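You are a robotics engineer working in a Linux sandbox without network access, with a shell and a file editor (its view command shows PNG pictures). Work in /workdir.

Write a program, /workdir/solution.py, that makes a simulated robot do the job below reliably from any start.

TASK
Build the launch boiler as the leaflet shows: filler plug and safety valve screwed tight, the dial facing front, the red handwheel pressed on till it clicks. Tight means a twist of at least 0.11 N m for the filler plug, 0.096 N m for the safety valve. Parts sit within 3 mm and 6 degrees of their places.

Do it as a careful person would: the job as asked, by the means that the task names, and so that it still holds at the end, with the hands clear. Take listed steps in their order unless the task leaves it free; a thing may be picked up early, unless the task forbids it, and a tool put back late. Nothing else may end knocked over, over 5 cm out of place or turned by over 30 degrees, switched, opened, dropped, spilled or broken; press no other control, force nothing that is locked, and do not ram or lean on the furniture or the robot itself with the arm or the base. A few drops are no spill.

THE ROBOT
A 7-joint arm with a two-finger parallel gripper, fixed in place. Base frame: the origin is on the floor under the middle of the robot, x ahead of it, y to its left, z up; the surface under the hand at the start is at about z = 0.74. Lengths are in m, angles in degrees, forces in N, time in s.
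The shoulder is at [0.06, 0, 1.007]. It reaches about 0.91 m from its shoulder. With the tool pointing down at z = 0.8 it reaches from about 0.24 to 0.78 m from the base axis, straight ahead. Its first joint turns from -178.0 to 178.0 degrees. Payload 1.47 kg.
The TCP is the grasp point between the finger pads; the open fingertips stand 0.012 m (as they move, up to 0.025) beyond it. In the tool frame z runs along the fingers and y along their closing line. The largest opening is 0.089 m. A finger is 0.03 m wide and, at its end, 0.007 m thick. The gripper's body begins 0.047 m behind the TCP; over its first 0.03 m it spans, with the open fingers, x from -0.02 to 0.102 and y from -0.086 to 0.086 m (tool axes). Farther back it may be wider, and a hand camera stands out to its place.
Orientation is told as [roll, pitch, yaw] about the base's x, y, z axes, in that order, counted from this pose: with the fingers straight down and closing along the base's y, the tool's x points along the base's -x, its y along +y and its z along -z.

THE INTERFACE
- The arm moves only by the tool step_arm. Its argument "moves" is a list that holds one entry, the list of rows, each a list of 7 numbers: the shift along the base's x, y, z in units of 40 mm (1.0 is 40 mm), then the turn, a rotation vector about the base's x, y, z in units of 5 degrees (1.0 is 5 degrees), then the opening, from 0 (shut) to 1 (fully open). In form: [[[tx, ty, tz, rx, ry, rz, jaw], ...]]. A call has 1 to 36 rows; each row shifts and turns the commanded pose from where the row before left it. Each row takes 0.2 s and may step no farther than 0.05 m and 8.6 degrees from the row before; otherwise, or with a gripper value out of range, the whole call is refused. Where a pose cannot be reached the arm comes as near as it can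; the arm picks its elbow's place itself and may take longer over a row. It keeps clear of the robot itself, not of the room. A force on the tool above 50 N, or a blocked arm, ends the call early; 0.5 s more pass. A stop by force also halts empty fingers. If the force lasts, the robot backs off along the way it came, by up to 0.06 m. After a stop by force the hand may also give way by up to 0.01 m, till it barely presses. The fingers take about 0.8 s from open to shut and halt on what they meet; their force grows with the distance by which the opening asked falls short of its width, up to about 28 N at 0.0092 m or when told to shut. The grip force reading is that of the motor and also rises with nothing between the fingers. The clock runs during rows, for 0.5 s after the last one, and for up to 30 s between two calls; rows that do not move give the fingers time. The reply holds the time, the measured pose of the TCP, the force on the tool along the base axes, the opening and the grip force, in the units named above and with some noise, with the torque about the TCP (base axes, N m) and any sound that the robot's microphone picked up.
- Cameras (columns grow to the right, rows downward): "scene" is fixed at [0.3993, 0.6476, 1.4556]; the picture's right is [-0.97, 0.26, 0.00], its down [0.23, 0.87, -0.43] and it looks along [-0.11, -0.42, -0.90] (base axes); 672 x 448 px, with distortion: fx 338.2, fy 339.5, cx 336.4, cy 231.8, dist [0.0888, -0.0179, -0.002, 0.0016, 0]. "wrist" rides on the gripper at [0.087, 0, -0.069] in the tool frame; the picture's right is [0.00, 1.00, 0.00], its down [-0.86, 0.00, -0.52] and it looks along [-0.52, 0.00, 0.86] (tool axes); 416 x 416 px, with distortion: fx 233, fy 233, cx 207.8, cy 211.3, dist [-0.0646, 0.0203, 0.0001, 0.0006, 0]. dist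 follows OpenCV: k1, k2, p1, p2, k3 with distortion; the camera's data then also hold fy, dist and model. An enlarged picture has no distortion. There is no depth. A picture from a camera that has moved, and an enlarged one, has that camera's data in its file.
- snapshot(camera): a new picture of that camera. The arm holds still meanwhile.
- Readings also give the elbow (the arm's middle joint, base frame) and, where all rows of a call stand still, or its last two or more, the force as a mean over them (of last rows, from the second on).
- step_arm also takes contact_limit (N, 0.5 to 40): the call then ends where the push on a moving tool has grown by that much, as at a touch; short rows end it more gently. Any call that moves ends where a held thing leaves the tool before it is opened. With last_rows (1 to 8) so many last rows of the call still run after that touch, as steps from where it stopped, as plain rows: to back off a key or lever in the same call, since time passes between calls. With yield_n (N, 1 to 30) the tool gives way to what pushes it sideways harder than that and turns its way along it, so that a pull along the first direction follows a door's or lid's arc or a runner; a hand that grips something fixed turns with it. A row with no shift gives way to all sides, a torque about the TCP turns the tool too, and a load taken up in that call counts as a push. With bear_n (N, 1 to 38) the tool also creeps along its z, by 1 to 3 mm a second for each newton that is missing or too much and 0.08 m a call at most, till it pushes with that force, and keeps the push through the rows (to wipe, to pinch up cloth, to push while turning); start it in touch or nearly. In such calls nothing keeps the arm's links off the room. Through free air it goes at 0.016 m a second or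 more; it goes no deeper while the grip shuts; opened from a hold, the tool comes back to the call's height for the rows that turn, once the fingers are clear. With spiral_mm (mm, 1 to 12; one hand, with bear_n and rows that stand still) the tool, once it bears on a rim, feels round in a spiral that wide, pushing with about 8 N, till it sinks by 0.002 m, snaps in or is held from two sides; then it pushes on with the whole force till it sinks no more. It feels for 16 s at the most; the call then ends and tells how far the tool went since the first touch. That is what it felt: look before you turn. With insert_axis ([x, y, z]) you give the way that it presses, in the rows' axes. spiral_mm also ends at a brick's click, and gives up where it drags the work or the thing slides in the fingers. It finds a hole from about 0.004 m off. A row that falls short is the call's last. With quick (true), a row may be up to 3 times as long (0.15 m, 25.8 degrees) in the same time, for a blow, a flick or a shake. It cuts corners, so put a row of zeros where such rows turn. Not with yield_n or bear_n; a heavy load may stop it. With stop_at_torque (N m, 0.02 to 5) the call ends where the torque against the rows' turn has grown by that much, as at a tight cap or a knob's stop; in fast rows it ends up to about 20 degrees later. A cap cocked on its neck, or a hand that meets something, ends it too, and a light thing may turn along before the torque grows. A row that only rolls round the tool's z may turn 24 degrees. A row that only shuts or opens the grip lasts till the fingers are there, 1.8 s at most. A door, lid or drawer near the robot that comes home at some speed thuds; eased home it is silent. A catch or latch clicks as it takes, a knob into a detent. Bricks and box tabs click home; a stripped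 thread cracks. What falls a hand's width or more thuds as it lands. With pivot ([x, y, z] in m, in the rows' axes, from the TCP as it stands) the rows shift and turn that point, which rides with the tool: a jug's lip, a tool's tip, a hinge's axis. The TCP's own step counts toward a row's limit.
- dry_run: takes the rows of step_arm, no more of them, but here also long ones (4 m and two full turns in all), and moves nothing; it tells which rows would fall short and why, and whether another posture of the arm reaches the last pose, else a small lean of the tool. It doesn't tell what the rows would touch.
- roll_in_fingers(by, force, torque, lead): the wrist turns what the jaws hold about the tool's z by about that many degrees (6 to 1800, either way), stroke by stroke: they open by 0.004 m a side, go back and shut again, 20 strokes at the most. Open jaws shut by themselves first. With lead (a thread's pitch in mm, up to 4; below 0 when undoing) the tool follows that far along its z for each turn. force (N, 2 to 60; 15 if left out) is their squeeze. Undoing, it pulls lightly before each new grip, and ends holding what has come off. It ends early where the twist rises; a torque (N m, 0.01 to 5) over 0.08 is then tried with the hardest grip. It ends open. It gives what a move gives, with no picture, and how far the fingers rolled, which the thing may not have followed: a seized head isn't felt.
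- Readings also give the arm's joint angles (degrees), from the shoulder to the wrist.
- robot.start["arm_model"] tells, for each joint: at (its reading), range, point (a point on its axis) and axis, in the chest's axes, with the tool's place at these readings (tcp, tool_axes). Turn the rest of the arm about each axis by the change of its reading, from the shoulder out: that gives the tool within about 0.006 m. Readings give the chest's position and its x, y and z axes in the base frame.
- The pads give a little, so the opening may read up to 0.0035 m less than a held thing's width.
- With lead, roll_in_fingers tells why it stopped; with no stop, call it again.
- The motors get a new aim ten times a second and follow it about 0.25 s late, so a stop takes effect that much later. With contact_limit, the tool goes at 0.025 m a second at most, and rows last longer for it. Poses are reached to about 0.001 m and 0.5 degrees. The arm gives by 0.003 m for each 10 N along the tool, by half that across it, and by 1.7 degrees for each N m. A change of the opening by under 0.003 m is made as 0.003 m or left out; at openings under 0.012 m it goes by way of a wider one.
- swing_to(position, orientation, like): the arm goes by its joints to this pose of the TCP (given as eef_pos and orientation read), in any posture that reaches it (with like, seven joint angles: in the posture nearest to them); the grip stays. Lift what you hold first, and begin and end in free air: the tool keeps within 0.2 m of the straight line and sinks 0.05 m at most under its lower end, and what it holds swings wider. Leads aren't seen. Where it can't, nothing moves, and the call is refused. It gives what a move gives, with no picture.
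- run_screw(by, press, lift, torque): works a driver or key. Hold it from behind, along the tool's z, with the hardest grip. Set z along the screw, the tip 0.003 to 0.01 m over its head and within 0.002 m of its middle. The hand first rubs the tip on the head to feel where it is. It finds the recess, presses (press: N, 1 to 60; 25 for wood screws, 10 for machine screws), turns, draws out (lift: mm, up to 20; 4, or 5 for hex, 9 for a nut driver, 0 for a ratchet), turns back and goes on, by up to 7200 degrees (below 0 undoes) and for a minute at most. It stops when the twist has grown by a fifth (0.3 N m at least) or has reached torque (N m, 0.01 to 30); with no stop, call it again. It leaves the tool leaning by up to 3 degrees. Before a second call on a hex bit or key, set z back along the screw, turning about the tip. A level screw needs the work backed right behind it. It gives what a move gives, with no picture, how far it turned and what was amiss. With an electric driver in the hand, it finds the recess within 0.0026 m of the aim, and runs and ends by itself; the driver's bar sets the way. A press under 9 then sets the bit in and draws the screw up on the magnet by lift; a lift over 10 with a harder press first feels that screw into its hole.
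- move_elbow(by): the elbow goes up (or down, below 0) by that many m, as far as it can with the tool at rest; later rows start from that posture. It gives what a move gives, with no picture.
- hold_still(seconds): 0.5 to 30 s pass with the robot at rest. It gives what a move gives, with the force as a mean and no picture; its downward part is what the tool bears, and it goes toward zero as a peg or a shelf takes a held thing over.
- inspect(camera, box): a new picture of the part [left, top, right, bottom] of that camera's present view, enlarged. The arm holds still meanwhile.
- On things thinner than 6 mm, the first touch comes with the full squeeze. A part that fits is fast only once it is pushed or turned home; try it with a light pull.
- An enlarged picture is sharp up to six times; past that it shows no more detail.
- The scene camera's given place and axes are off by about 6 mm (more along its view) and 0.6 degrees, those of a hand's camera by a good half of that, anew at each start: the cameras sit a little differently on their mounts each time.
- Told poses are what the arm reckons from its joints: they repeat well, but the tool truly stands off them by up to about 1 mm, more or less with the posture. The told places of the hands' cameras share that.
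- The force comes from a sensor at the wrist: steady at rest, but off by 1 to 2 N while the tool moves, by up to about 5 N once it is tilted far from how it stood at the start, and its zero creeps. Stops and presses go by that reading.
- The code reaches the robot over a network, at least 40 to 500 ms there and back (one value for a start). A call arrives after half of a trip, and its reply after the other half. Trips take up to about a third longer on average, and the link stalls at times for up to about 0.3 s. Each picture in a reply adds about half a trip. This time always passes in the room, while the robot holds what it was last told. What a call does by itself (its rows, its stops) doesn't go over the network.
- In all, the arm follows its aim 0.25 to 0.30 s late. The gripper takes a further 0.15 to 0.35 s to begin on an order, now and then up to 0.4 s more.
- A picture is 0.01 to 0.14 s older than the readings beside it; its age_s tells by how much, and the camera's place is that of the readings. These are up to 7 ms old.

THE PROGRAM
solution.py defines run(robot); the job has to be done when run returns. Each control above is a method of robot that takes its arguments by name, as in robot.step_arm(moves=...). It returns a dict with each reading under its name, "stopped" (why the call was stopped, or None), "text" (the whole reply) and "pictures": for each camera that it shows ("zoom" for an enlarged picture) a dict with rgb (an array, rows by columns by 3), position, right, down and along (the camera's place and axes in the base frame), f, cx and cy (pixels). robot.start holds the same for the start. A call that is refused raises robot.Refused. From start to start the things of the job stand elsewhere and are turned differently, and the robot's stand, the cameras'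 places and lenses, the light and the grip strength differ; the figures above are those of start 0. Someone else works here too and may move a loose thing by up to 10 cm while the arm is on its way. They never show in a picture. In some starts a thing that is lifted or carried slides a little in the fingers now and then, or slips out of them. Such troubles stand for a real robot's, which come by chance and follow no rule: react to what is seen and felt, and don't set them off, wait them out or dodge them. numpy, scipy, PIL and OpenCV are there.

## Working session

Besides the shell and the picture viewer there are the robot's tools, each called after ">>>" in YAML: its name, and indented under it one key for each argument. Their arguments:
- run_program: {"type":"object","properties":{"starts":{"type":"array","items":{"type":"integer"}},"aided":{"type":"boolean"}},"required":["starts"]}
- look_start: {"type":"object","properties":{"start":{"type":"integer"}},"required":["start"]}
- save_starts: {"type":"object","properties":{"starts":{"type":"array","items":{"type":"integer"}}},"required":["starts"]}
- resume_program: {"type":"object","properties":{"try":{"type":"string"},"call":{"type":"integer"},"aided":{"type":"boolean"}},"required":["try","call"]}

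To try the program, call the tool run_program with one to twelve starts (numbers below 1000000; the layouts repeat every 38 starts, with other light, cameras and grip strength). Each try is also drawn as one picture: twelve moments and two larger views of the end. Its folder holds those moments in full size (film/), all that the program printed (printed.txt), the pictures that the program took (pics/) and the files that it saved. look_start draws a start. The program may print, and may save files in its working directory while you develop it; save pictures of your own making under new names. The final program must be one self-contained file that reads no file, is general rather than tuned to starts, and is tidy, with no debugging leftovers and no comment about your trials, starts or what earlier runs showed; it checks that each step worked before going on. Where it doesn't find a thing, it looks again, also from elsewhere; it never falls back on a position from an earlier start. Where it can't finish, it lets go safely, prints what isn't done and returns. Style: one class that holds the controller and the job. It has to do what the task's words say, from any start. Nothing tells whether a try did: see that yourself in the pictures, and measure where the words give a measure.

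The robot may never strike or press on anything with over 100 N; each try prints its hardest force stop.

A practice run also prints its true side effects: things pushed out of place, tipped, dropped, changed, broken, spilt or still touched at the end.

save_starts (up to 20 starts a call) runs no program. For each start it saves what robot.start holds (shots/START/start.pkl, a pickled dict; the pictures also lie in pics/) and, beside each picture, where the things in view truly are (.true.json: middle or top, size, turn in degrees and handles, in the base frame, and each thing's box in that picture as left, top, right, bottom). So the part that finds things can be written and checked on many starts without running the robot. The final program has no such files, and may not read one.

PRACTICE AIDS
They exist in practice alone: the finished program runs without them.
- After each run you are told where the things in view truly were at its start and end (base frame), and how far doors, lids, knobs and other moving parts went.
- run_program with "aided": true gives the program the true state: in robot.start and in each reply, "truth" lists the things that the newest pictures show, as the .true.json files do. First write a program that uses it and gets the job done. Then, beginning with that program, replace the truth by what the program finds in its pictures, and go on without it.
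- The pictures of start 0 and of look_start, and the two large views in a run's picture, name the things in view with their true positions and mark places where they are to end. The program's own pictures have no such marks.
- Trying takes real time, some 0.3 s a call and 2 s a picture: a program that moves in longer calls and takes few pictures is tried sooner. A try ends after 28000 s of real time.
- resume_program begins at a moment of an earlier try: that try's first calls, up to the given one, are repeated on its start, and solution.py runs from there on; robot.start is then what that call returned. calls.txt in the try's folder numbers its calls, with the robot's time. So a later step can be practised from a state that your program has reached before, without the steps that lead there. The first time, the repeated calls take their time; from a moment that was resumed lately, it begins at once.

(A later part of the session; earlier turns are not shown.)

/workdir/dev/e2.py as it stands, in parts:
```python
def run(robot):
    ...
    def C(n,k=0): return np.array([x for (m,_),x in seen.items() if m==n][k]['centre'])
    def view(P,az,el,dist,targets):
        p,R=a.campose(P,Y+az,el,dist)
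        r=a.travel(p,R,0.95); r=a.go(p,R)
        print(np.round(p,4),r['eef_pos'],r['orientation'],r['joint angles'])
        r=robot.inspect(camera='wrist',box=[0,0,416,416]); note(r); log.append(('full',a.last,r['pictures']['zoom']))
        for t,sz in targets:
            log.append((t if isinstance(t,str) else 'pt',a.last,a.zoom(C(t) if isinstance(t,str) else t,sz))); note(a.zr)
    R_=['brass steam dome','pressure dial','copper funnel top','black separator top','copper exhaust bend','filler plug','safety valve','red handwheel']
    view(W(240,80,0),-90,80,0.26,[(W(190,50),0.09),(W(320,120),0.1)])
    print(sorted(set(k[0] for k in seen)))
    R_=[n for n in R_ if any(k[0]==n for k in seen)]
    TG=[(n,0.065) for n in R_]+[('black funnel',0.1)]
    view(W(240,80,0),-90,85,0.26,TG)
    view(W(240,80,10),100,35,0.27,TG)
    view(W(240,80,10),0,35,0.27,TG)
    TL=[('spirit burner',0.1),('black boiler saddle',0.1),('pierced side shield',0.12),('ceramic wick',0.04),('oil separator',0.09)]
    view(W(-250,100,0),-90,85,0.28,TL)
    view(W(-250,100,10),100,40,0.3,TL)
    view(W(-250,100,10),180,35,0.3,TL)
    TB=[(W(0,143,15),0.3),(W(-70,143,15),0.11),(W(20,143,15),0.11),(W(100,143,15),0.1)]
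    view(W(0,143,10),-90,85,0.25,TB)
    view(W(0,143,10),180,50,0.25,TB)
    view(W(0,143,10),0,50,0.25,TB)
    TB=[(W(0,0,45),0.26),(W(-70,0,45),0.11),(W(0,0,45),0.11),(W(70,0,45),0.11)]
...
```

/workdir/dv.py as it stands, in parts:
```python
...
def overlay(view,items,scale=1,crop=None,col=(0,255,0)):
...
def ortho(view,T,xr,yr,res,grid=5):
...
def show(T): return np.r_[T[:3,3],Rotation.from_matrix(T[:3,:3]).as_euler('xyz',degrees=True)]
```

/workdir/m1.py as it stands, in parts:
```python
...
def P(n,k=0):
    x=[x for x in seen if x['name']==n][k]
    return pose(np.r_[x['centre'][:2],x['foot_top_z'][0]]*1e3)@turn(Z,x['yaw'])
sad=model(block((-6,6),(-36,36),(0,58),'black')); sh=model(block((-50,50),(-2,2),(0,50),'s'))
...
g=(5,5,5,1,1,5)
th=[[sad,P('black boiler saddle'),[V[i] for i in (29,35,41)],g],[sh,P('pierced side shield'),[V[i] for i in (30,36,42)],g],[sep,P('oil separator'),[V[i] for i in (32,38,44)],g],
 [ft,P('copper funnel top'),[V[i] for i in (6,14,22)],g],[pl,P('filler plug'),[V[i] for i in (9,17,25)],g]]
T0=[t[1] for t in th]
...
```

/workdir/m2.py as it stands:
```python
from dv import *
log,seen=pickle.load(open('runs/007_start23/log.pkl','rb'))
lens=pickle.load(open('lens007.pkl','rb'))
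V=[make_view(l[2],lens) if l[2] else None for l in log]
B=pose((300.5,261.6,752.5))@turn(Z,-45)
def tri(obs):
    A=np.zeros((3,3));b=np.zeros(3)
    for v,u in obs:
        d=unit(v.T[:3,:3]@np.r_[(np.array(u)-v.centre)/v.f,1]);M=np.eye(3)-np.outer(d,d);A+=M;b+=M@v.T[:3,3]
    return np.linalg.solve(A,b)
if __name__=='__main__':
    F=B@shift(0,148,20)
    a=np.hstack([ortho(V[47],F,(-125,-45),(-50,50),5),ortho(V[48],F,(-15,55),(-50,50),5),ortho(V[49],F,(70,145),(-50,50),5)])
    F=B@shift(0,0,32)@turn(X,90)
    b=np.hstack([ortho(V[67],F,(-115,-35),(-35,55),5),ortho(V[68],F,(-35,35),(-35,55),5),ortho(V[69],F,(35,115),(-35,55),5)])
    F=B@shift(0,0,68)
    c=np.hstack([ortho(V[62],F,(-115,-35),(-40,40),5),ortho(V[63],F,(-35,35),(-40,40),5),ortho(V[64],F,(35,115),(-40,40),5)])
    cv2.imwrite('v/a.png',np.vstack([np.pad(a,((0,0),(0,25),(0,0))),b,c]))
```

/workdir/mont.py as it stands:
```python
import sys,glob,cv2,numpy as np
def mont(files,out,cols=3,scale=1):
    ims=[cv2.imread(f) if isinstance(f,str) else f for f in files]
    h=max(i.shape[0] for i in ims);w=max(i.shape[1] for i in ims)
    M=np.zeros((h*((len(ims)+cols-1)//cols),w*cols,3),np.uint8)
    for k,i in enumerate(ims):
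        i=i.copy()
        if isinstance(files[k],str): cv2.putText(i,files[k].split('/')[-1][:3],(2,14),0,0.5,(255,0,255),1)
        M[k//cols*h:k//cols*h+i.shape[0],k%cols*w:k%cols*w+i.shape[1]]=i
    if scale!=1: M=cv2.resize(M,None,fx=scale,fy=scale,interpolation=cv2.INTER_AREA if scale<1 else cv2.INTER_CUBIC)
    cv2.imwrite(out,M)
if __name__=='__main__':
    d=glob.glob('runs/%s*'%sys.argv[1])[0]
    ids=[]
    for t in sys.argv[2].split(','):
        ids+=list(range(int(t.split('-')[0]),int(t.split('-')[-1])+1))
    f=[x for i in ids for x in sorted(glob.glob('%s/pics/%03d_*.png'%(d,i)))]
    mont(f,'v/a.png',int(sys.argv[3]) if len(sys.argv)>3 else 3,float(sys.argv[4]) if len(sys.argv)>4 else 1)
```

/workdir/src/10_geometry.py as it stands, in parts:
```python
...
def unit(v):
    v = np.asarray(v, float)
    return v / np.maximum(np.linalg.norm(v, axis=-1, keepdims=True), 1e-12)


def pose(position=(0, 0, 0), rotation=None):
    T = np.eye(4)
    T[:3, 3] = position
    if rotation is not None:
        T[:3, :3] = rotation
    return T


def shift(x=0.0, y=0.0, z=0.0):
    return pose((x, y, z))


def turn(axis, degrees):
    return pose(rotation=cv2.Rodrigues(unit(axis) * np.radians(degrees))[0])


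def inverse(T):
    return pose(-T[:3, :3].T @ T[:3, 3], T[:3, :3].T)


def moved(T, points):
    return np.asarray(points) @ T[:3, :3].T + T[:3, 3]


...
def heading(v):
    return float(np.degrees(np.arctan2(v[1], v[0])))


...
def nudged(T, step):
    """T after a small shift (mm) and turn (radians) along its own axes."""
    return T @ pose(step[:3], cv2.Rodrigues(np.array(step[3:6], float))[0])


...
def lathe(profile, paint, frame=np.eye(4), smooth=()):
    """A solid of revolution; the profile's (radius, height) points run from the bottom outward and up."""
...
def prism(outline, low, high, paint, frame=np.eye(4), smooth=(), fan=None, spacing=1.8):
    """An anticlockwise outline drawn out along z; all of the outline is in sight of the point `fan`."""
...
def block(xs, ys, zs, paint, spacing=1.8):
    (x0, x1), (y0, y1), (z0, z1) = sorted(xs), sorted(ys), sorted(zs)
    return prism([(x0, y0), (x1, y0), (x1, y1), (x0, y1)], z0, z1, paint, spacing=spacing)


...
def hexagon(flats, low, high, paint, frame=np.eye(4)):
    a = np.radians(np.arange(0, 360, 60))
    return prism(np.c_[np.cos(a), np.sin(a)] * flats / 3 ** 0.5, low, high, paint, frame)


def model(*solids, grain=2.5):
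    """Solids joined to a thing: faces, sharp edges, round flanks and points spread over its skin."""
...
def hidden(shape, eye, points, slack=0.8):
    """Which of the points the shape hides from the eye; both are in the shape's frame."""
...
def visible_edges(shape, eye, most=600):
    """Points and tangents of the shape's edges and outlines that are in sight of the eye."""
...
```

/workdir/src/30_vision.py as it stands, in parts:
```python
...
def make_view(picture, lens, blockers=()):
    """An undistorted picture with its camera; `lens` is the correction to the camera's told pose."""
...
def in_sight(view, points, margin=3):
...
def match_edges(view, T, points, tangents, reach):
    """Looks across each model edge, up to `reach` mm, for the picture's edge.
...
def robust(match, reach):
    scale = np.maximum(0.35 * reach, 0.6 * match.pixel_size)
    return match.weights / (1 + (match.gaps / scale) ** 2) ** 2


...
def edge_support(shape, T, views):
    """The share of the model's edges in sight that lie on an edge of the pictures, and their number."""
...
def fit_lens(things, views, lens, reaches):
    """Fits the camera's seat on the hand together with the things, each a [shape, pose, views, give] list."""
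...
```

View /workdir/v/a.png

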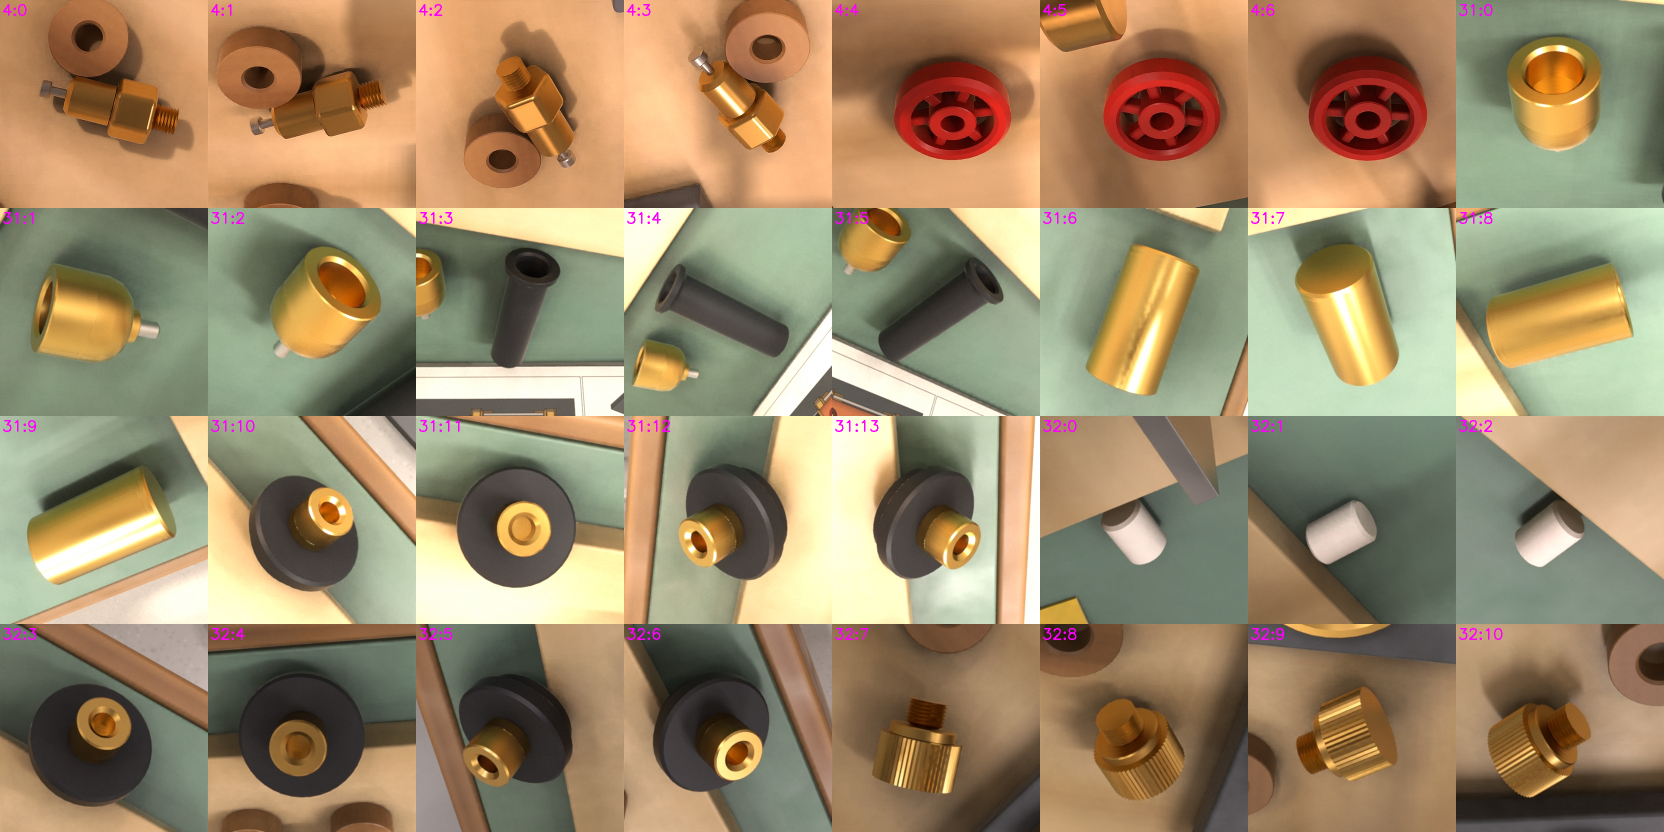

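```bash
cd /workdir; cat >> dv.py <<'E'
def all_edges(shape,eye):
    global hidden
    h=hidden; hidden=lambda s,e,p,slack=0: np.zeros(len(p),bool)
    try: r=visible_edges(shape,eye,10**6)
    finally: hidden=h
    return r
def fitdims(build,par,inst,reaches=(2,1.5,1,0.7,0.5,0.4,0.4),sig=1.5):
    "inst: [T,views,give]"
    keys=list(par); x0=np.array([par[k] for k in keys],float); x=x0.copy(); n=len(keys)
    mk=lambda x: build(SimpleNamespace(**dict(zip(keys,x))))
    for reach in reaches:
        sh=mk(x); per=[mk(x+0.003*np.eye(n)[i]) for i in range(n)]
        H=np.zeros((n+6*len(inst),)*2); g=np.zeros(len(H)); H[:n,:n]=np.eye(n)/sig**2; g[:n]=(x0-x)/sig**2
        for k,it in enumerate(inst):
            it[0]=fit(sh,it[0],it[1],(reach,),it[2]); T=it[0]
            cols=np.r_[0:n,n+6*k:n+6*k+6]; H[cols[n:],cols[n:]]+=1/np.r_[it[2][:3],np.radians(it[2][3:])]**2
            for v in it[1]:
                eye=moved(inverse(T),v.T[:3,3]); p,t=all_edges(sh,eye)
                ok=~hidden(sh,eye,p)&in_sight(v,moved(T,p))&(np.linalg.norm(np.cross(t,unit(p-eye)),axis=1)>0.25)
                if ok.sum()<6: continue
                m=match_edges(v,T,p[ok],t[ok],reach); J=np.zeros((ok.sum(),n))
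                for i in range(n):
                    q=all_edges(per[i],eye)[0]; e=0.003
                    if len(q)!=len(p): q=all_edges(mk(x-0.003*np.eye(n)[i]),eye)[0]; e=-0.003
                    if len(q)==len(p): J[:,i]=((q-p)[ok]/e*m.by_thing[:,:3]).sum(1)
                J=np.c_[J,m.by_thing]; w=robust(m,reach)/(0.4+m.pixel_size)**2
                H[np.ix_(cols,cols)]+=(J.T*w)@J; g[cols]+=(J.T*w)@m.gaps
        d=np.linalg.solve(H,g); x+=d[:n]
        for k,it in enumerate(inst): it[0]=nudged(it[0],d[n+6*k:n+6*k+6])
    sd=np.sqrt(np.diag(np.linalg.inv(H)))[:n]
    print(' '.join('%s=%.1f%s'%(k,v,'?' if s>0.4 else '') for k,v,s in zip(keys,x,sd)),'| sup',[round(float(edge_support(mk(x),it[0],it[1])[0]),2) for it in inst])
    return mk(x)
def multistart(shape,c,views,tilt,n=24,give=(8,8,8,20,20,20)):
    best=[]
    for a in np.arange(n)*360/n:
        T=pose(c)@turn(Z,a)@turn(Y,tilt)@pose(-shape.middle)
        T=fit(shape,T,views,(5,4,3,2,1.2,0.7),give); best.append((edge_support(shape,T,views)[0],a,T))
    return max(best,key=lambda b:b[0])[2]
E
cat > m3.py <<'E'
from m2 import *
W=lambda x,y,z: B@shift(x,y,z)
def wall(a,b,side,t,h,flat,ch):
    "wall from a to b (inner face on that line), thickness t to the side"
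    a=np.array([*a,0.]);b=np.array([*b,0.]);d=unit(b-a)
    if side<0: a,b,d=b,a,-d
    R=np.c_[np.cross(Z,d),Z,d]
    return prism([(0,0),(t,0),(t,h),(t-flat,h),(0,h-ch)],0,np.linalg.norm(b-a),'brass',pose(a,R),spacing=2.5)
def bed(p):
    S=[block((p.x0,p.x1),(-p.y,p.y),(-p.t,0),'grey',spacing=4)]
    for s in (1,-1):
        for u in (1,-1):
            S.append(wall((s*p.sx+u*p.sw,-p.sl-p.wt),(s*p.sx+u*p.sw,p.sl+p.wt),-u,p.wt,p.h1,p.fl,p.ch))
            S.append(wall((s*p.sx-p.sw,u*p.sl),(s*p.sx+p.sw,u*p.sl),u,p.wt,p.h1,p.fl,p.ch))
            for w in (1,-1): S.append(wall((s*p.hx0,u*p.hy+w*p.hw),(s*p.hx1,u*p.hy+w*p.hw),w*s,p.wt,p.h2,p.fl,p.ch))
            S.append(wall((s*p.bx0,u*p.by),(s*p.bx1,u*p.by),u*s,p.wt,p.h3,p.fl,p.ch))
        S.append(wall((s*p.bx1,-p.by-p.wt),(s*p.bx1,p.by+p.wt),-s,p.wt,p.h3,p.fl,p.ch))
    S.append(lathe([(p.ro,0),(p.ro,p.rh),(p.rf,p.rh),(p.ri,p.rh-p.rc),(p.ri,0)],'brass',shift(p.rx)))
    return model(*S,grain=30)
def barrel(p):
    ax=turn(Y,90)
    S=[lathe([(0,p.e0),(p.R-6,p.e0),(p.R,p.e1),(p.R,p.e2),(p.R-5,p.e3),(0,p.e3)],'copper',ax,smooth=(1,2,3))]
    for c in (-p.bx,p.bx2): S.append(lathe([(p.R,c-p.bw),(p.bR,c-p.bv),(p.bR,c+p.bv),(p.R,c+p.bw)],'brass',ax))
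    for s in (1,-1):
        for u in (1,-1): S.append(block((s*p.lx-p.lw,s*p.lx+p.lw),(u*24,u*p.ly),(p.lz0,p.lz1),'brass'))
    S.append(block((p.dx-p.dw,p.dx+p.dw),(-p.dw,p.dw),(20,p.dz),'brass'))
    S.append(lathe([(p.pr,18),(p.pr,p.pz),(p.pi,p.pz),(p.pi,26)],'brass',shift(p.px)))
    S.append(lathe([(p.vr,18),(p.vr,p.vz),(p.vi,p.vz),(p.vi,26)],'brass',shift(p.vx)))
    S.append(lathe([(p.mr,15),(p.mr,p.mz),(p.ms,p.mz),(p.ms,p.mt-p.mc),(p.ms-p.mc2,p.mt),(0,p.mt)],'brass',shift(p.mx)))
    S.append(lathe([(p.fr,15),(p.fr,p.fz),(p.fs,p.fz),(p.fs,p.ft-p.mc),(p.fs-p.mc2,p.ft),(0,p.ft)],'brass',shift(p.fx)))
    S.append(lathe([(p.ur,p.u0),(p.ur,p.uz),(p.uf,p.uz),(p.ui,p.uz-1.5),(p.ui,p.uz-8)],'brass',shift(p.ux)))
    return model(*S,grain=30)
if __name__=='__main__':
    g=(5,5,5,2,2,3)
    ib=[[W(-44.5,146,10),[V[i] for i in range(45,60)],g]]
    sb=fitdims(bed,dict(x0=-88,x1=186,y=50,t=10,sx=62.5,sw=6.6,sl=36.8,wt=2.8,h1=10,h2=10,h3=7,fl=1.3,ch=2,hx0=35,hx1=51,hy=31.2,hw=2.5,bx0=32,bx1=42.5,by=15.5,ro=21.8,rh=7,rf=20,ri=18.6,rc=2,rx=156),ib,(4,3,2,2,1.5,1,0.7,0.5,0.4,0.4))
    print(show(inverse(B)@ib[0][0]))
    ir=[[W(-12.5,0,30),[V[i] for i in range(60,75)],g]]
    sr=fitdims(barrel,dict(R=26,e0=-97,e1=-90,e2=104,e3=109,bx=74,bx2=74,bw=3,bv=1.5,bR=28,lx=62.5,lw=6,ly=35,lz0=0,lz1=5,dx=-84,dw=7.3,dz=37,px=-44.5,pr=10,pz=36,pi=6,vx=2.5,vr=8.5,vz=36,vi=4.5,mx=45.5,mr=16,mz=30,ms=9,mt=42,mc=1.5,mc2=1.5,fx=89.5,fr=15,fz=30,fs=9.3,ft=44,ux=116,ur=6.5,u0=0,uz=18,uf=4.5,ui=3),ir,(4,3,2,2,1.5,1,0.7,0.5,0.4,0.4))
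    print(show(inverse(B)@ir[0][0]))
    mont([overlay(V[i],[(sb,ib[0][0])]) for i in (47,52,57,59)]+[overlay(V[i],[(sr,ir[0][0])]) for i in (67,69,74,72)],'v/a.png',4)
E
python3 m3.py
```

```text
x0=-87.0 x1=186.7 y=49.7 t=10.1? sx=62.4 sw=6.4 sl=36.5 wt=3.0 h1=10.0 h2=8.8 h3=5.9 fl=1.7 ch=1.8 hx0=34.6 hx1=50.7 hy=31.2 hw=2.3 bx0=32.5 bx1=42.7 by=15.5 ro=21.9 rh=6.6 rf=19.7 ri=18.4 rc=2.1 rx=156.7 | sup [0.69]
[-44.3  146.33  12.14   0.05  -0.16   0.05]
R=27.0 e0=-95.6? e1=-90.1? e2=106.2? e3=109.4 bx=72.5 bx2=74.7 bw=2.8 bv=0.1 bR=27.5 lx=62.3 lw=5.9 ly=34.8 lz0=-0.2 lz1=0.0 dx=-82.7 dw=7.3 dz=36.5 px=-42.8 pr=10.0 pz=36.4 pi=6.0 vx=3.5 vr=8.4 vz=36.2 vi=4.4 mx=46.8 mr=16.1 mz=30.3 ms=9.0 mt=41.0 mc=0.1 mc2=-0.1 fx=90.1 fr=15.0 fz=30.1 fs=9.0 ft=43.0 ux=117.1 ur=6.8 u0=0.4 uz=17.5 uf=4.7 ui=3.5 | sup [0.7]
[-13.77   0.46  32.84   0.23  -0.19  -0.01]
```

View /workdir/v/a.png

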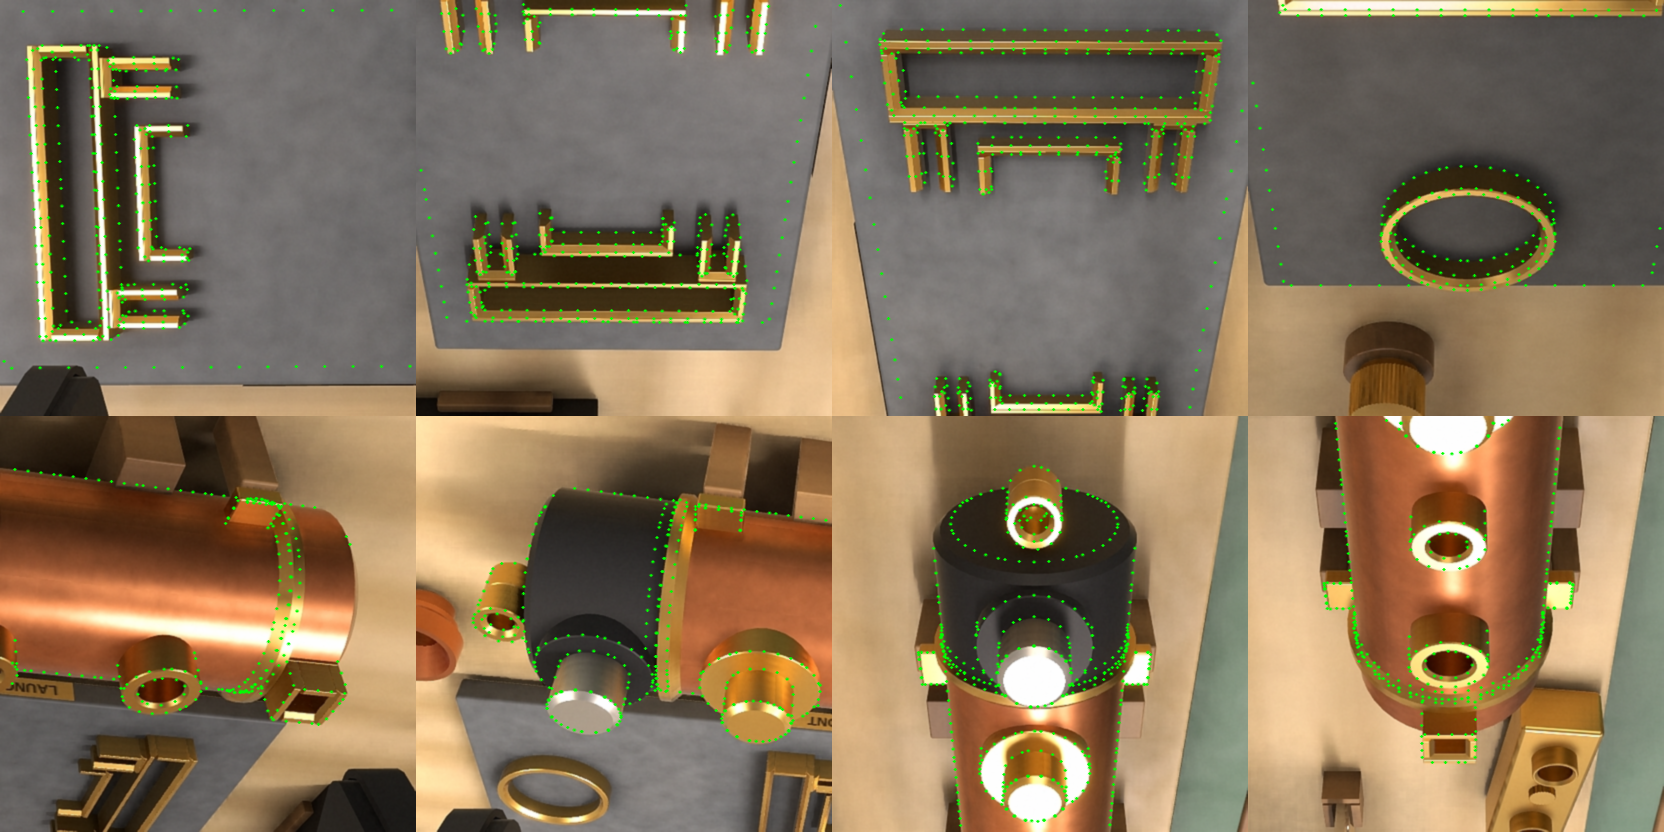

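```bash
cd /workdir; cat > m4.py <<'E'
from m3 import *
g=(5,5,5,2,2,3)
ib=[[W(-44.3,146.3,12),[V[i] for i in range(45,60)],g]]
sb=fitdims(bed,dict(x0=-96,x1=186.7,y=55,t=12,sx=62.4,sw=6.4,sl=36.5,wt=3,h1=10,h2=8.8,h3=6,fl=1.5,ch=2,hx0=35,hx1=50.7,hy=31.2,hw=2.3,bx0=32.5,bx1=42.7,by=15.5,ro=21.9,rh=6.6,rf=19.7,ri=18.4,rc=2,rx=156.7),ib,(3,2,2,1.5,1,0.7,0.5,0.4,0.4))
print(show(inverse(B)@ib[0][0]))
ir=[[W(-13,0.4,32.5),[V[i] for i in range(60,75)],g]]
sr=fitdims(barrel,dict(R=28,e0=-97,e1=-94,e2=107,e3=110,bx=72,bx2=72,bw=2.5,bv=1,bR=30,lx=62.5,lw=6,ly=35,lz0=0.5,lz1=6,dx=-83.5,dw=7.3,dz=37,px=-43.5,pr=10,pz=36.7,pi=6,vx=2.8,vr=8.5,vz=36.5,vi=4.5,mx=46,mr=16,mz=30.6,ms=9,mt=43,mc=1.7,mc2=1.5,fx=89.5,fr=15,fz=30.4,fs=9,ft=45,ux=116.4,ur=6.8,u0=0.5,uz=18,uf=4.7,ui=3.5),ir,(2,1.5,1,0.7,0.5,0.4,0.4))
print(show(inverse(B)@ir[0][0]))
ims=[overlay(V[i],[(sr,ir[0][0])]) for i in (67,69,74,72)]
# calibrate the other runs on the bedplate
D={}
for s,yaw,c in ((4,-45,(442,261)),(31,-90,(447,73)),(32,-45,(300,332))):
    lg,T=pickle.load(open('runs/009_start%d/log.pkl'%s,'rb'))
    vs=[make_view(l[2],np.eye(4)) if l[2] else None for l in lg]
    bv=[v for v,l in zip(vs,lg) if l[0]=='bed' and v]
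    th=[[sb,pose((*c,764))@turn(Z,yaw)@shift(-44.3,146),bv,g]]
    L=fit_lens(th,[v for v in vs if v],np.eye(4),(8,8,6,5,4,3,2,1.5,1,0.7,0.5))
    print(s,show(L),show(th[0][1]),edge_support(sb,th[0][1],bv)); D[s]=L
pickle.dump(D,open('lens009.pkl','wb'))
def mer(v,c,h,res):
    d=v.T[:3,3]-c; return ortho(v,pose(c)@turn(Z,heading(d)+90)@turn(X,90),(-26,26),(-8,44) if h<45 else (5,57),8)
def C(n):
    x=[x for x in seen if x['name']==n][0]; return np.r_[x['centre'][:2],0.7525]*1e3+[0.5,0.5,0]
ims+=[mer(V[13],C('pressure dial'),52,8),mer(V[14],C('copper funnel top'),30,8),mer(V[15],C('black separator top'),30,8),ortho(V[16],pose(C('copper exhaust bend'))@turn(Z,-45)@turn(X,90),(-30,30),(-5,55),7)]
mont(ims,'v/a.png',4)
E
python3 m4.py
```

```text
x0=-96.2? x1=186.6 y=54.8 t=12.0? sx=62.3 sw=6.3 sl=36.5 wt=3.0 h1=9.9 h2=8.7 h3=5.9 fl=1.7 ch=1.7 hx0=34.6 hx1=50.7 hy=31.2 hw=2.3 bx0=32.5 bx1=42.7 by=15.5 ro=21.9 rh=6.6 rf=19.7 ri=18.4 rc=2.0 rx=156.7 | sup [0.76]
[-44.3  146.33  12.17   0.03  -0.15   0.05]
R=27.2 e0=-97.0? e1=-94.0? e2=105.9 e3=109.4 bx=71.2 bx2=72.3 bw=1.5 bv=1.4 bR=29.6 lx=61.9 lw=6.0 ly=34.8 lz0=-0.3 lz1=4.8? dx=-83.1 dw=7.3 dz=36.1 px=-43.2 pr=10.0 pz=35.9 pi=6.0 vx=3.1 vr=8.4 vz=35.9 vi=4.4 mx=46.3 mr=16.1 mz=30.0 ms=8.9 mt=42.4 mc=1.9 mc2=1.5 fx=89.6 fr=15.0 fz=29.9 fs=9.0 ft=44.5 ux=116.7 ur=6.8 u0=0.3 uz=17.3 uf=4.7 ui=3.5 | sup [0.71]
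[-13.39   0.35  33.23   0.11  -0.09   0.02]
4 [-3.46 -1.58 -2.76  0.3  -0.16 -0.02] [513.98 395.27 762.92  -0.05   0.09 -45.01] (np.float32(0.8372342), 2564)
31 [ 0.35 -3.75 -1.49  0.56  0.2   0.05] [593.3  116.95 758.52   0.03  -0.08 -89.82] (np.float32(0.75589484), 2567)
32 [ 3.81 -1.39 -0.81  0.1   0.03 -0.11] [372.23 466.13 768.48   0.04  -0.06 -45.5 ] (np.float32(0.7975852), 2512)
```

View /workdir/v/a.png

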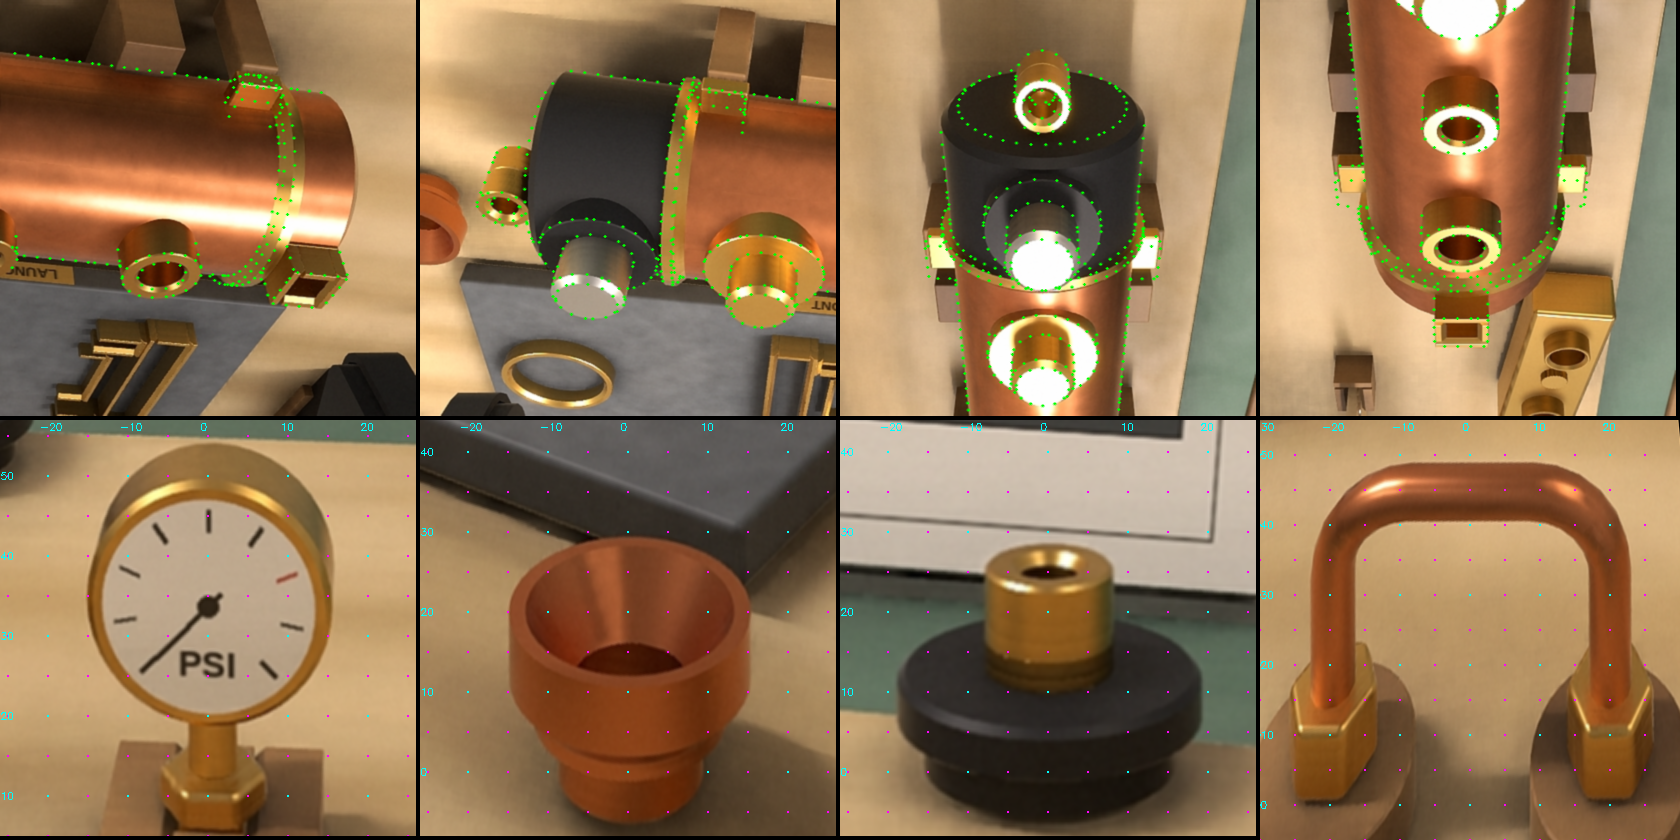

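```bash
cd /workdir; cat > m5.py <<'E'
from m3 import *
LL=pickle.load(open('lens009.pkl','rb')); U={}
for s in (4,31,32):
    lg,T=pickle.load(open('runs/009_start%d/log.pkl'%s,'rb'))
    U[s]=[make_view(l[2],LL[s]) if l[2] else None for l in lg]
def P(n,k=0):
    x=[x for x in seen if x['name']==n][k]
    return pose(np.r_[x['centre'][:2],x['foot_top_z'][0]]*1e3+0.5)@turn(Z,x['yaw'])
g=(5,5,5,2,2,3); G=(8,8,8,20,20,20); ims=[]
def do(name,build,par,up=(),ly=(),**k):
    sh=build(SimpleNamespace(**par)); inst=[[T,[V[i] for i in ix],g] for T,ix in up]
    for s,ix,c,tilt in ly:
        vs=[U[s][i] for i in ix]; inst.append([multistart(sh,np.array(c,float),vs,tilt,24 if tilt else 6),vs,G])
    print(name,end=': '); sh=fitdims(build,par,inst,**k)
    for it in inst[::-1][:2]:
        for v in it[1][:2 if len(inst)==1 else 1]: ims.append(overlay(v,[(sh,it[0])],crop=(moved(it[0],sh.middle),sh.reach*1.1,300)))
    return [np.round(show(inverse(B)@it[0]),1) for it in inst]
L=lambda *pr,**k: lathe(list(zip(pr[::2],pr[1::2])),'x',**k)
do('ftop',lambda p:model(L(p.ri,0,p.r0-p.c,0,p.r0,p.c,p.r0,p.z1,p.r1,p.z1,p.r1,p.z2,p.R,p.z3,p.R,21,p.rt,21,p.ri,p.z4,p.ri,0)),dict(ri=7,r0=9,c=1,z1=7,r1=11.5,z2=9,z3=14,R=15,rt=13,z4=12),[(P('copper funnel top'),(6,14,22))])
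do('stop',lambda p:model(L(0,0,p.r0-p.c,0,p.r0,p.c,p.r0,p.z1,p.R,p.z1,p.R,p.z2,p.R-p.c2,p.z3,p.ru,p.z3,p.ru,p.zu,p.ru-p.c3,26,p.rf,26,p.ri,p.zi,p.ri,17,0,17)),dict(r0=15.8,c=1,z1=6,R=19,z2=11,c2=1.5,z3=12.5,ru=8,zu=25,c3=1,rf=5,ri=3.5,zi=24.5),[(P('black separator top'),(7,15,23))],[(31,(10,11,12,13),(379,-81,754),43),(32,(3,4,5,6),(426,106,763),32)])
do('dome',lambda p:model(L(0,14,p.ri,14,p.ri,p.ci,p.rf,0,p.R-p.c,0,p.R,p.c,p.R,p.z1,p.r2,p.z2,p.r3,p.z3,p.r4,p.z4,p.rc,p.z5,p.rc,p.z6,p.rs,p.z6,p.rs,p.z7,p.rs-0.8,42,0,42,smooth=(6,7,8,9))),dict(ri=9.4,ci=1.5,rf=10.8,R=15,c=0.7,z1=19,r2=14.3,z2=24,r3=12.3,z3=28,r4=9.3,z4=30.5,rc=6,z5=32,z6=34,rs=3,z7=41),[(P('brass steam dome'),(12,))],[(31,(0,1,2),(746,-242,749),97)])
do('funnel',lambda p:model(L(p.ri,p.ci,p.rf,0,p.R,0,p.R,p.z1,p.R-p.c,p.z2,p.r,p.z2,p.r,80,p.rt,80,p.ri,80-p.ci,p.ri,p.ci)),dict(ri=9.4,ci=1.5,rf=10.8,R=15,z1=3,c=1,z2=4,r=11.7,rt=10.5),[(P('black funnel'),(10,))],[(31,(3,4,5),(752,-183,748),93)])
do('sep',lambda p:model(L(0,0,p.R-p.c,0,p.R,p.c,p.R,62,p.rf,62,p.ri,62-p.ci,p.ri,p.zb,0,p.zb)),dict(R=18,c=1,rf=17,ri=16,ci=1.5,zb=3),[(P('oil separator'),(32,38,44))],[(31,(6,7,8,9),(412,497,753),90)])
print(do('plug',lambda p:model(L(0,0,p.rs,0,p.rs,p.z1,p.rc,p.z1,p.rc,p.z2,p.R,p.z2,p.R,22,0,22)),dict(rs=5.5,z1=8,rc=9.5,z2=10,R=11),[(P('filler plug'),(9,17,25))],[(32,(7,8,9,10),(529,320,767),90)]))
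do('wick',lambda p:model(L(0,0,p.R,0,p.R,p.z,p.r,16,0,16)),dict(R=6,z=14.8,r=4.8),[(P('ceramic wick'),(43,))],[(32,(0,1,2),(124,702,750),90)])
def valve(p): return model(L(0,0,p.rs,0,p.rs,p.z1),hexagon(p.fl,p.z1,p.z2,'x'),L(p.r,p.z2,p.r,p.z3,p.r2,p.z4,p.rp,p.z4,p.rp,p.z5,p.rc,p.z5,p.rc,p.z6,0,p.z6))
pv=dict(rs=4,z1=7,fl=15,z2=19,r=6,z3=32,r2=3.5,z4=34,rp=1.6,z5=38,rc=2.6,z6=41)
sh=valve(SimpleNamespace(**pv)); vs=U[4][:4]
best=max(((edge_support(sh,T,vs)[0],k,T) for k,T in enumerate(fit(sh,pose((611,185,759))@turn(Z,a)@turn(Y,90)@turn(Z,r)@pose(-sh.middle),vs,(5,4,3,2,1.2,0.7),G) for a in range(0,360,20) for r in (0,30))))[2]
inst=[[best,vs,G]]; print('valve',end=': '); sh=fitdims(valve,pv,inst); print(show(inst[0][0]))
ims+=[overlay(v,[(sh,inst[0][0])],crop=(moved(inst[0][0],sh.middle),25,300)) for v in vs[:2]]
do('wheel',lambda p:model(L(p.ri,p.c,p.ri+p.c,0,p.R-p.c,0,p.R,p.c,p.R,p.h-p.c,p.R-p.c,p.h,p.ri+p.c,p.h,p.ri,p.h-p.c,p.ri,p.c),L(p.rb,p.z0,p.rh,p.z0,p.rh,p.zh,p.rb,p.zh,p.rb,p.z0)),dict(ri=10.5,c=1.2,R=15,h=10,rb=3,rh=5.5,zh=9,z0=0),[],[(4,(4,5,6),(754,122,756),0)])
def burner(p): return model(block((-42,42),(-15,15),(0,p.h),'x'),*[L(p.ro,p.h,p.ro,p.z,p.rf,p.z,p.ri,p.z-1,p.ri,p.zb,0,p.zb,frame=shift(s*p.x)) for s in (1,-1)],L(p.rc,p.h,p.rc,p.zc,0,p.zc))
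do('burner',burner,dict(h=18,ro=8.3,z=25,rf=7.3,ri=6.4,zb=19,x=24,rc=5,zc=22),[(P('spirit burner'),(28,34,40))],reaches=(3,2,1.5,1,0.7,0.5,0.4))
def saddle(p):
    a=np.linspace(-1,1,9)*np.arccos((p.c-58)/p.R)
    return model(prism([(-36,0),(36,0),(36,58)]+[(p.R*np.sin(t),p.c-p.R*np.cos(t)) for t in a[::-1]]+[(-36,58)],-6,6,'x',turn(Z,90)@turn(X,90),smooth=range(4,11),fan=(0,2)))
do('saddle',saddle,dict(R=27.5,c=62),[(P('black boiler saddle'),(29,35,41))],reaches=(4,3,2,1.5,1,0.7,0.5,0.4))
def dial(p): return model(L(0,-p.t,p.R-p.c,-p.t,p.R,-p.t+p.c,p.R,p.t-p.c,p.R-p.c,p.t,p.rf,p.t,0,p.t,frame=shift(0,0,37)@turn(X,90)),L(p.rs,p.z2,p.rs,23,smooth=(1,)),hexagon(p.fl,p.z1,p.z2,'x'))
print(do('dial',dial,dict(t=6,R=15,c=0.8,rf=13.3,rs=3,z1=10,z2=14,fl=12),[(P('pressure dial'),(5,13,21))]))
def bend(p):
    S=[]
    for s in (1,-1):
        path=[(s*p.x,0,p.z2)]+[(s*(p.x-p.k+p.k*np.cos(t)),0,p.h-p.k+p.k*np.sin(t)) for t in np.radians([0,30,60,90])]+[(0,0,p.h)]
        S+=[rod(a,b,p.r,'x') for a,b in zip(path,path[1:])]+[hexagon(p.fl,p.z1,p.z2,'x',shift(s*p.x))]
    return model(*S)
print(do('bend',bend,dict(x=20,z1=8,z2=17,k=10,h=47,r=3,fl=10),[(P('copper exhaust bend'),(8,16,24))]))
mont(ims,'v/a.png',6,0.9)
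E
python3 m5.py
```

```text
ftop: ri=7.2 r0=8.9 c=0.7? z1=7.3? r1=11.6? z2=9.6? z3=13.0 R=15.1 rt=12.9 z4=11.9 | sup [0.97]
stop: r0=15.6 c=1.2 z1=7.0 R=19.0 z2=11.8 c2=0.9 z3=13.0 ru=8.0 zu=25.2 c3=0.5 rf=4.8 ri=3.5 zi=24.4 | sup [0.91, 0.74, 0.74]
dome: ri=9.2 ci=1.4 rf=10.5 R=14.9 c=0.4 z1=19.2? r2=14.0? z2=23.8? r3=12.0? z3=27.8? r4=9.3? z4=30.5? rc=6.0 z5=32.8 z6=32.9 rs=3.0 z7=41.1 | sup [0.97, 0.86]
funnel: ri=9.0 ci=1.3 rf=10.4 R=14.5 z1=3.0 c=0.0 z2=3.1 r=11.0 rt=10.4 | sup [0.96, 0.92]
sep: R=17.9 c=1.1 rf=17.0 ri=15.9 ci=1.1 zb=3.2? | sup [0.89, 0.72]
plug: rs=5.5 z1=7.3 rc=9.1 z2=9.9 R=11.0 | sup [0.92, 0.74]
[array([192.6, 123.1,   2.1,   0.3,   0.5,  -0. ]), array([127.1, 193.9,  13.6, -87. ,  84.1,  37.7])]
wick: R=6.1 z=15.0 r=5.1 | sup [0.93, 0.87]
valve: rs=4.0 z1=7.4 fl=15.3 z2=19.1 r=5.9 z3=31.7 r2=3.7? z4=33.7 rp=1.4 z5=38.5 rc=2.5 z6=40.9 | sup [0.79]
[596.36 192.25 758.92  89.17  59.13  61.83]
wheel: ri=10.3 c=1.5 R=15.2 h=9.7 rb=2.9 rh=5.5 zh=9.4? z0=0.0? | sup [0.63]
burner: h=16.4 ro=7.9 z=23.8 rf=7.4 ri=6.3 zb=17.4 x=24.1 rc=4.7 zc=20.4? | sup [0.79]
saddle: R=27.0 c=63.2 | sup [0.96]
dial: t=6.2 R=15.0 c=0.9 rf=13.1 rs=2.9 z1=9.8 z2=13.4 fl=11.6 | sup [0.94]
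[array([255.9, 123. ,   0.2,  -0.1,  -0. ,   0.1])]
bend: x=19.6 z1=8.7? z2=17.4? k=10.6? h=45.9? r=2.9 fl=10.4 | sup [0.87]
[array([253. , -20.7,   1.3,  -0.8,  -0.2,   0. ])]
```

View /workdir/v/a.png

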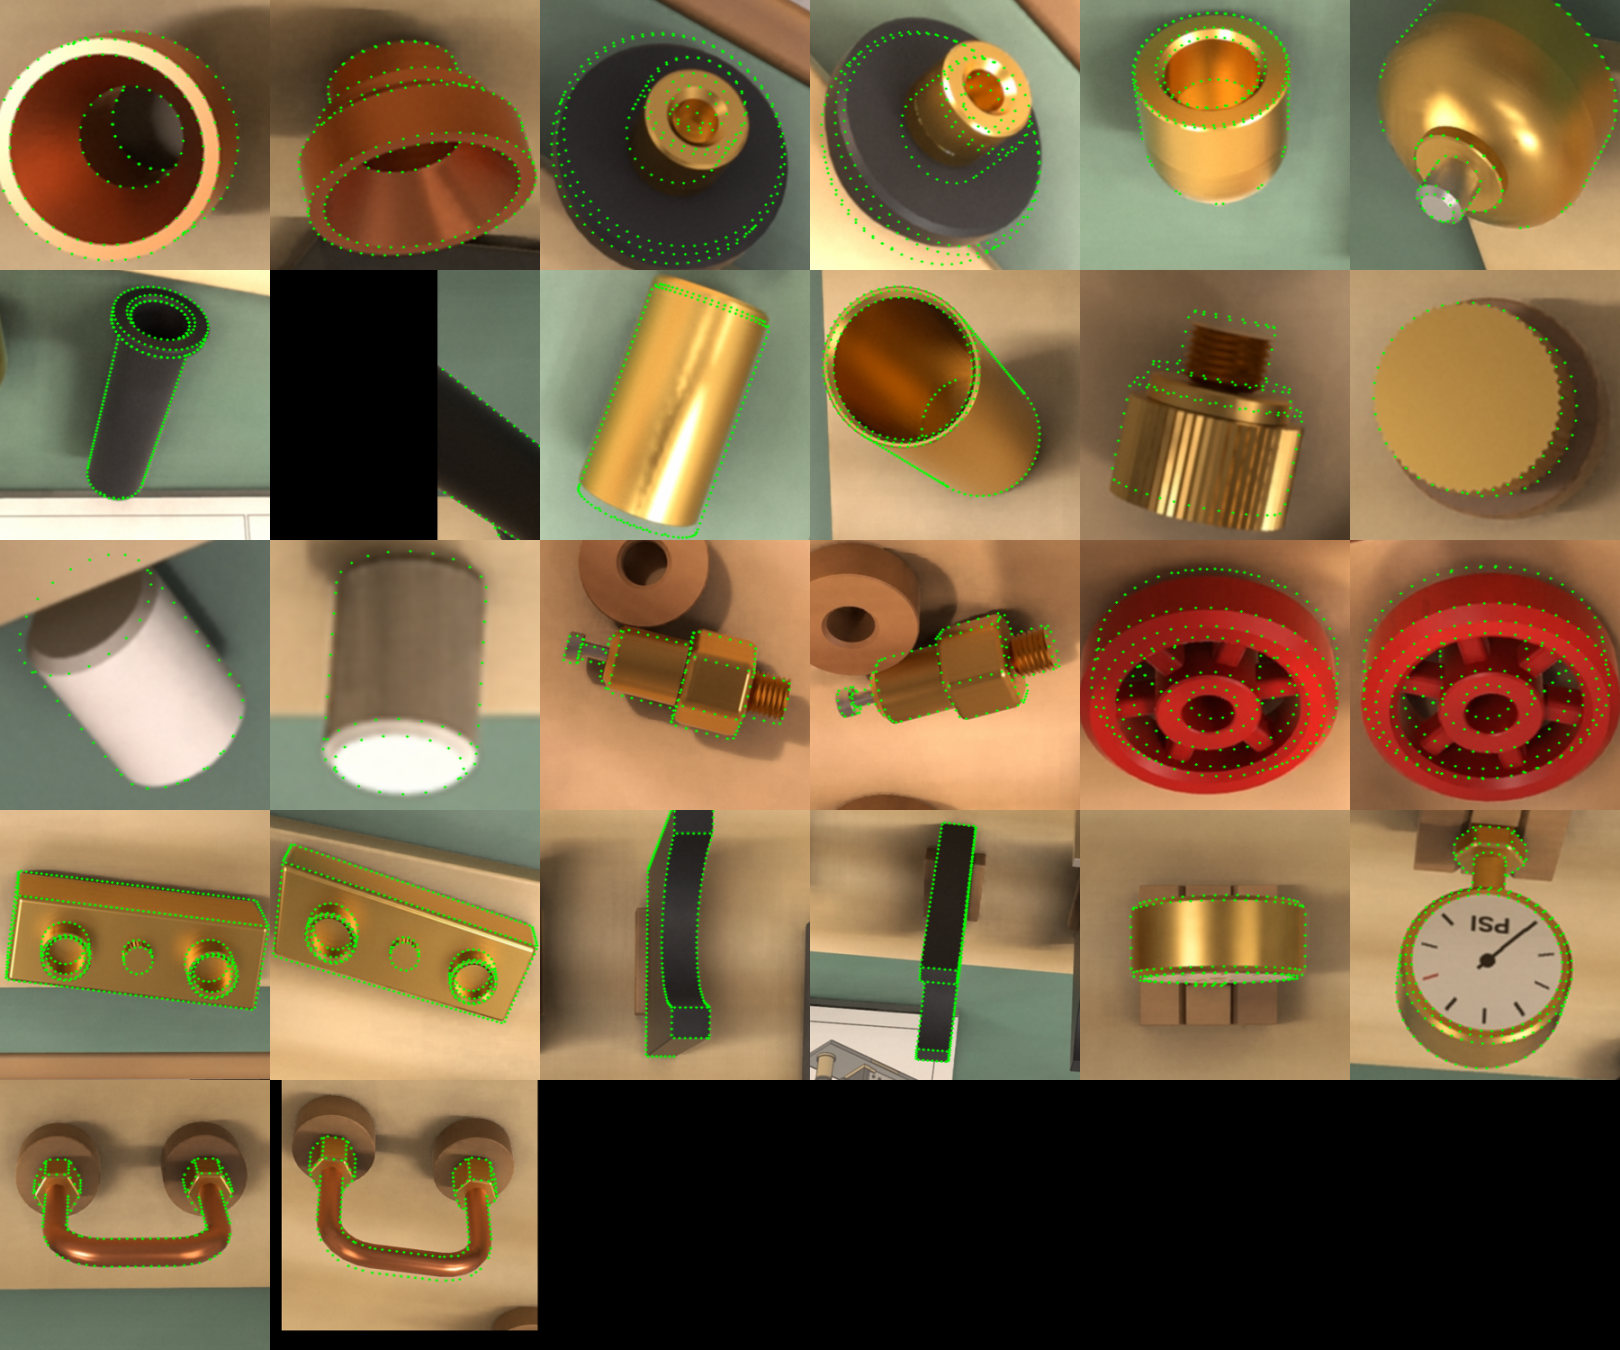

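```bash
cd /workdir
cat > m6.py <<'E'
from dv import *
lg,T=pickle.load(open('runs/009_start31/log.pkl','rb'))
mont([(255*(l[2]['rgb'][...,::-1]/255.)**0.6).astype(np.uint8) for l in lg if l[0]=='fing'][:5:1],'v/a.png',5,0.8)
for s in (4,31,32):
    lg,T=pickle.load(open('runs/009_start%d/log.pkl'%s,'rb'))
    for l in lg[-1:]:
        v=make_view(l[2],np.eye(4)); r=l[1]
        H=pose(np.array(r['eef_pos'])*1e3,Rotation.from_euler('xyz',r['orientation'],degrees=True).as_matrix()@np.diag([-1,1,-1]))
        print(show(inverse(H)@v.told))
for s in range(5):
    d=pickle.load(open('shots/%d/start.pkl'%s,'rb'));m=d['arm_model']
    H=pose((np.array(m['tcp'])+d['chest position'])*1e3,np.array(m['tool_axes']).T);print(show(inverse(H)@make_view(d['pictures']['wrist'],np.eye(4)).told))
E
python3 m6.py
```

```text
[ 85.79  -0.2  -69.55 -31.13  -0.01  90.07]
[ 86.16  -0.27 -69.4  -31.19   0.07  89.91]
[ 85.96   0.02 -69.75 -31.1   -0.03  89.93]
[ 87.5   -0.05 -69.6  -31.06   0.07  89.93]
[ 87.56   0.25 -69.65 -31.14  -0.    90.01]
[ 89.01  -0.74 -68.28 -31.05  -0.06  89.95]
[ 86.25   0.22 -69.46 -31.15  -0.    90.02]
[ 86.01  -0.08 -69.28 -31.12  -0.04  90.07]
```

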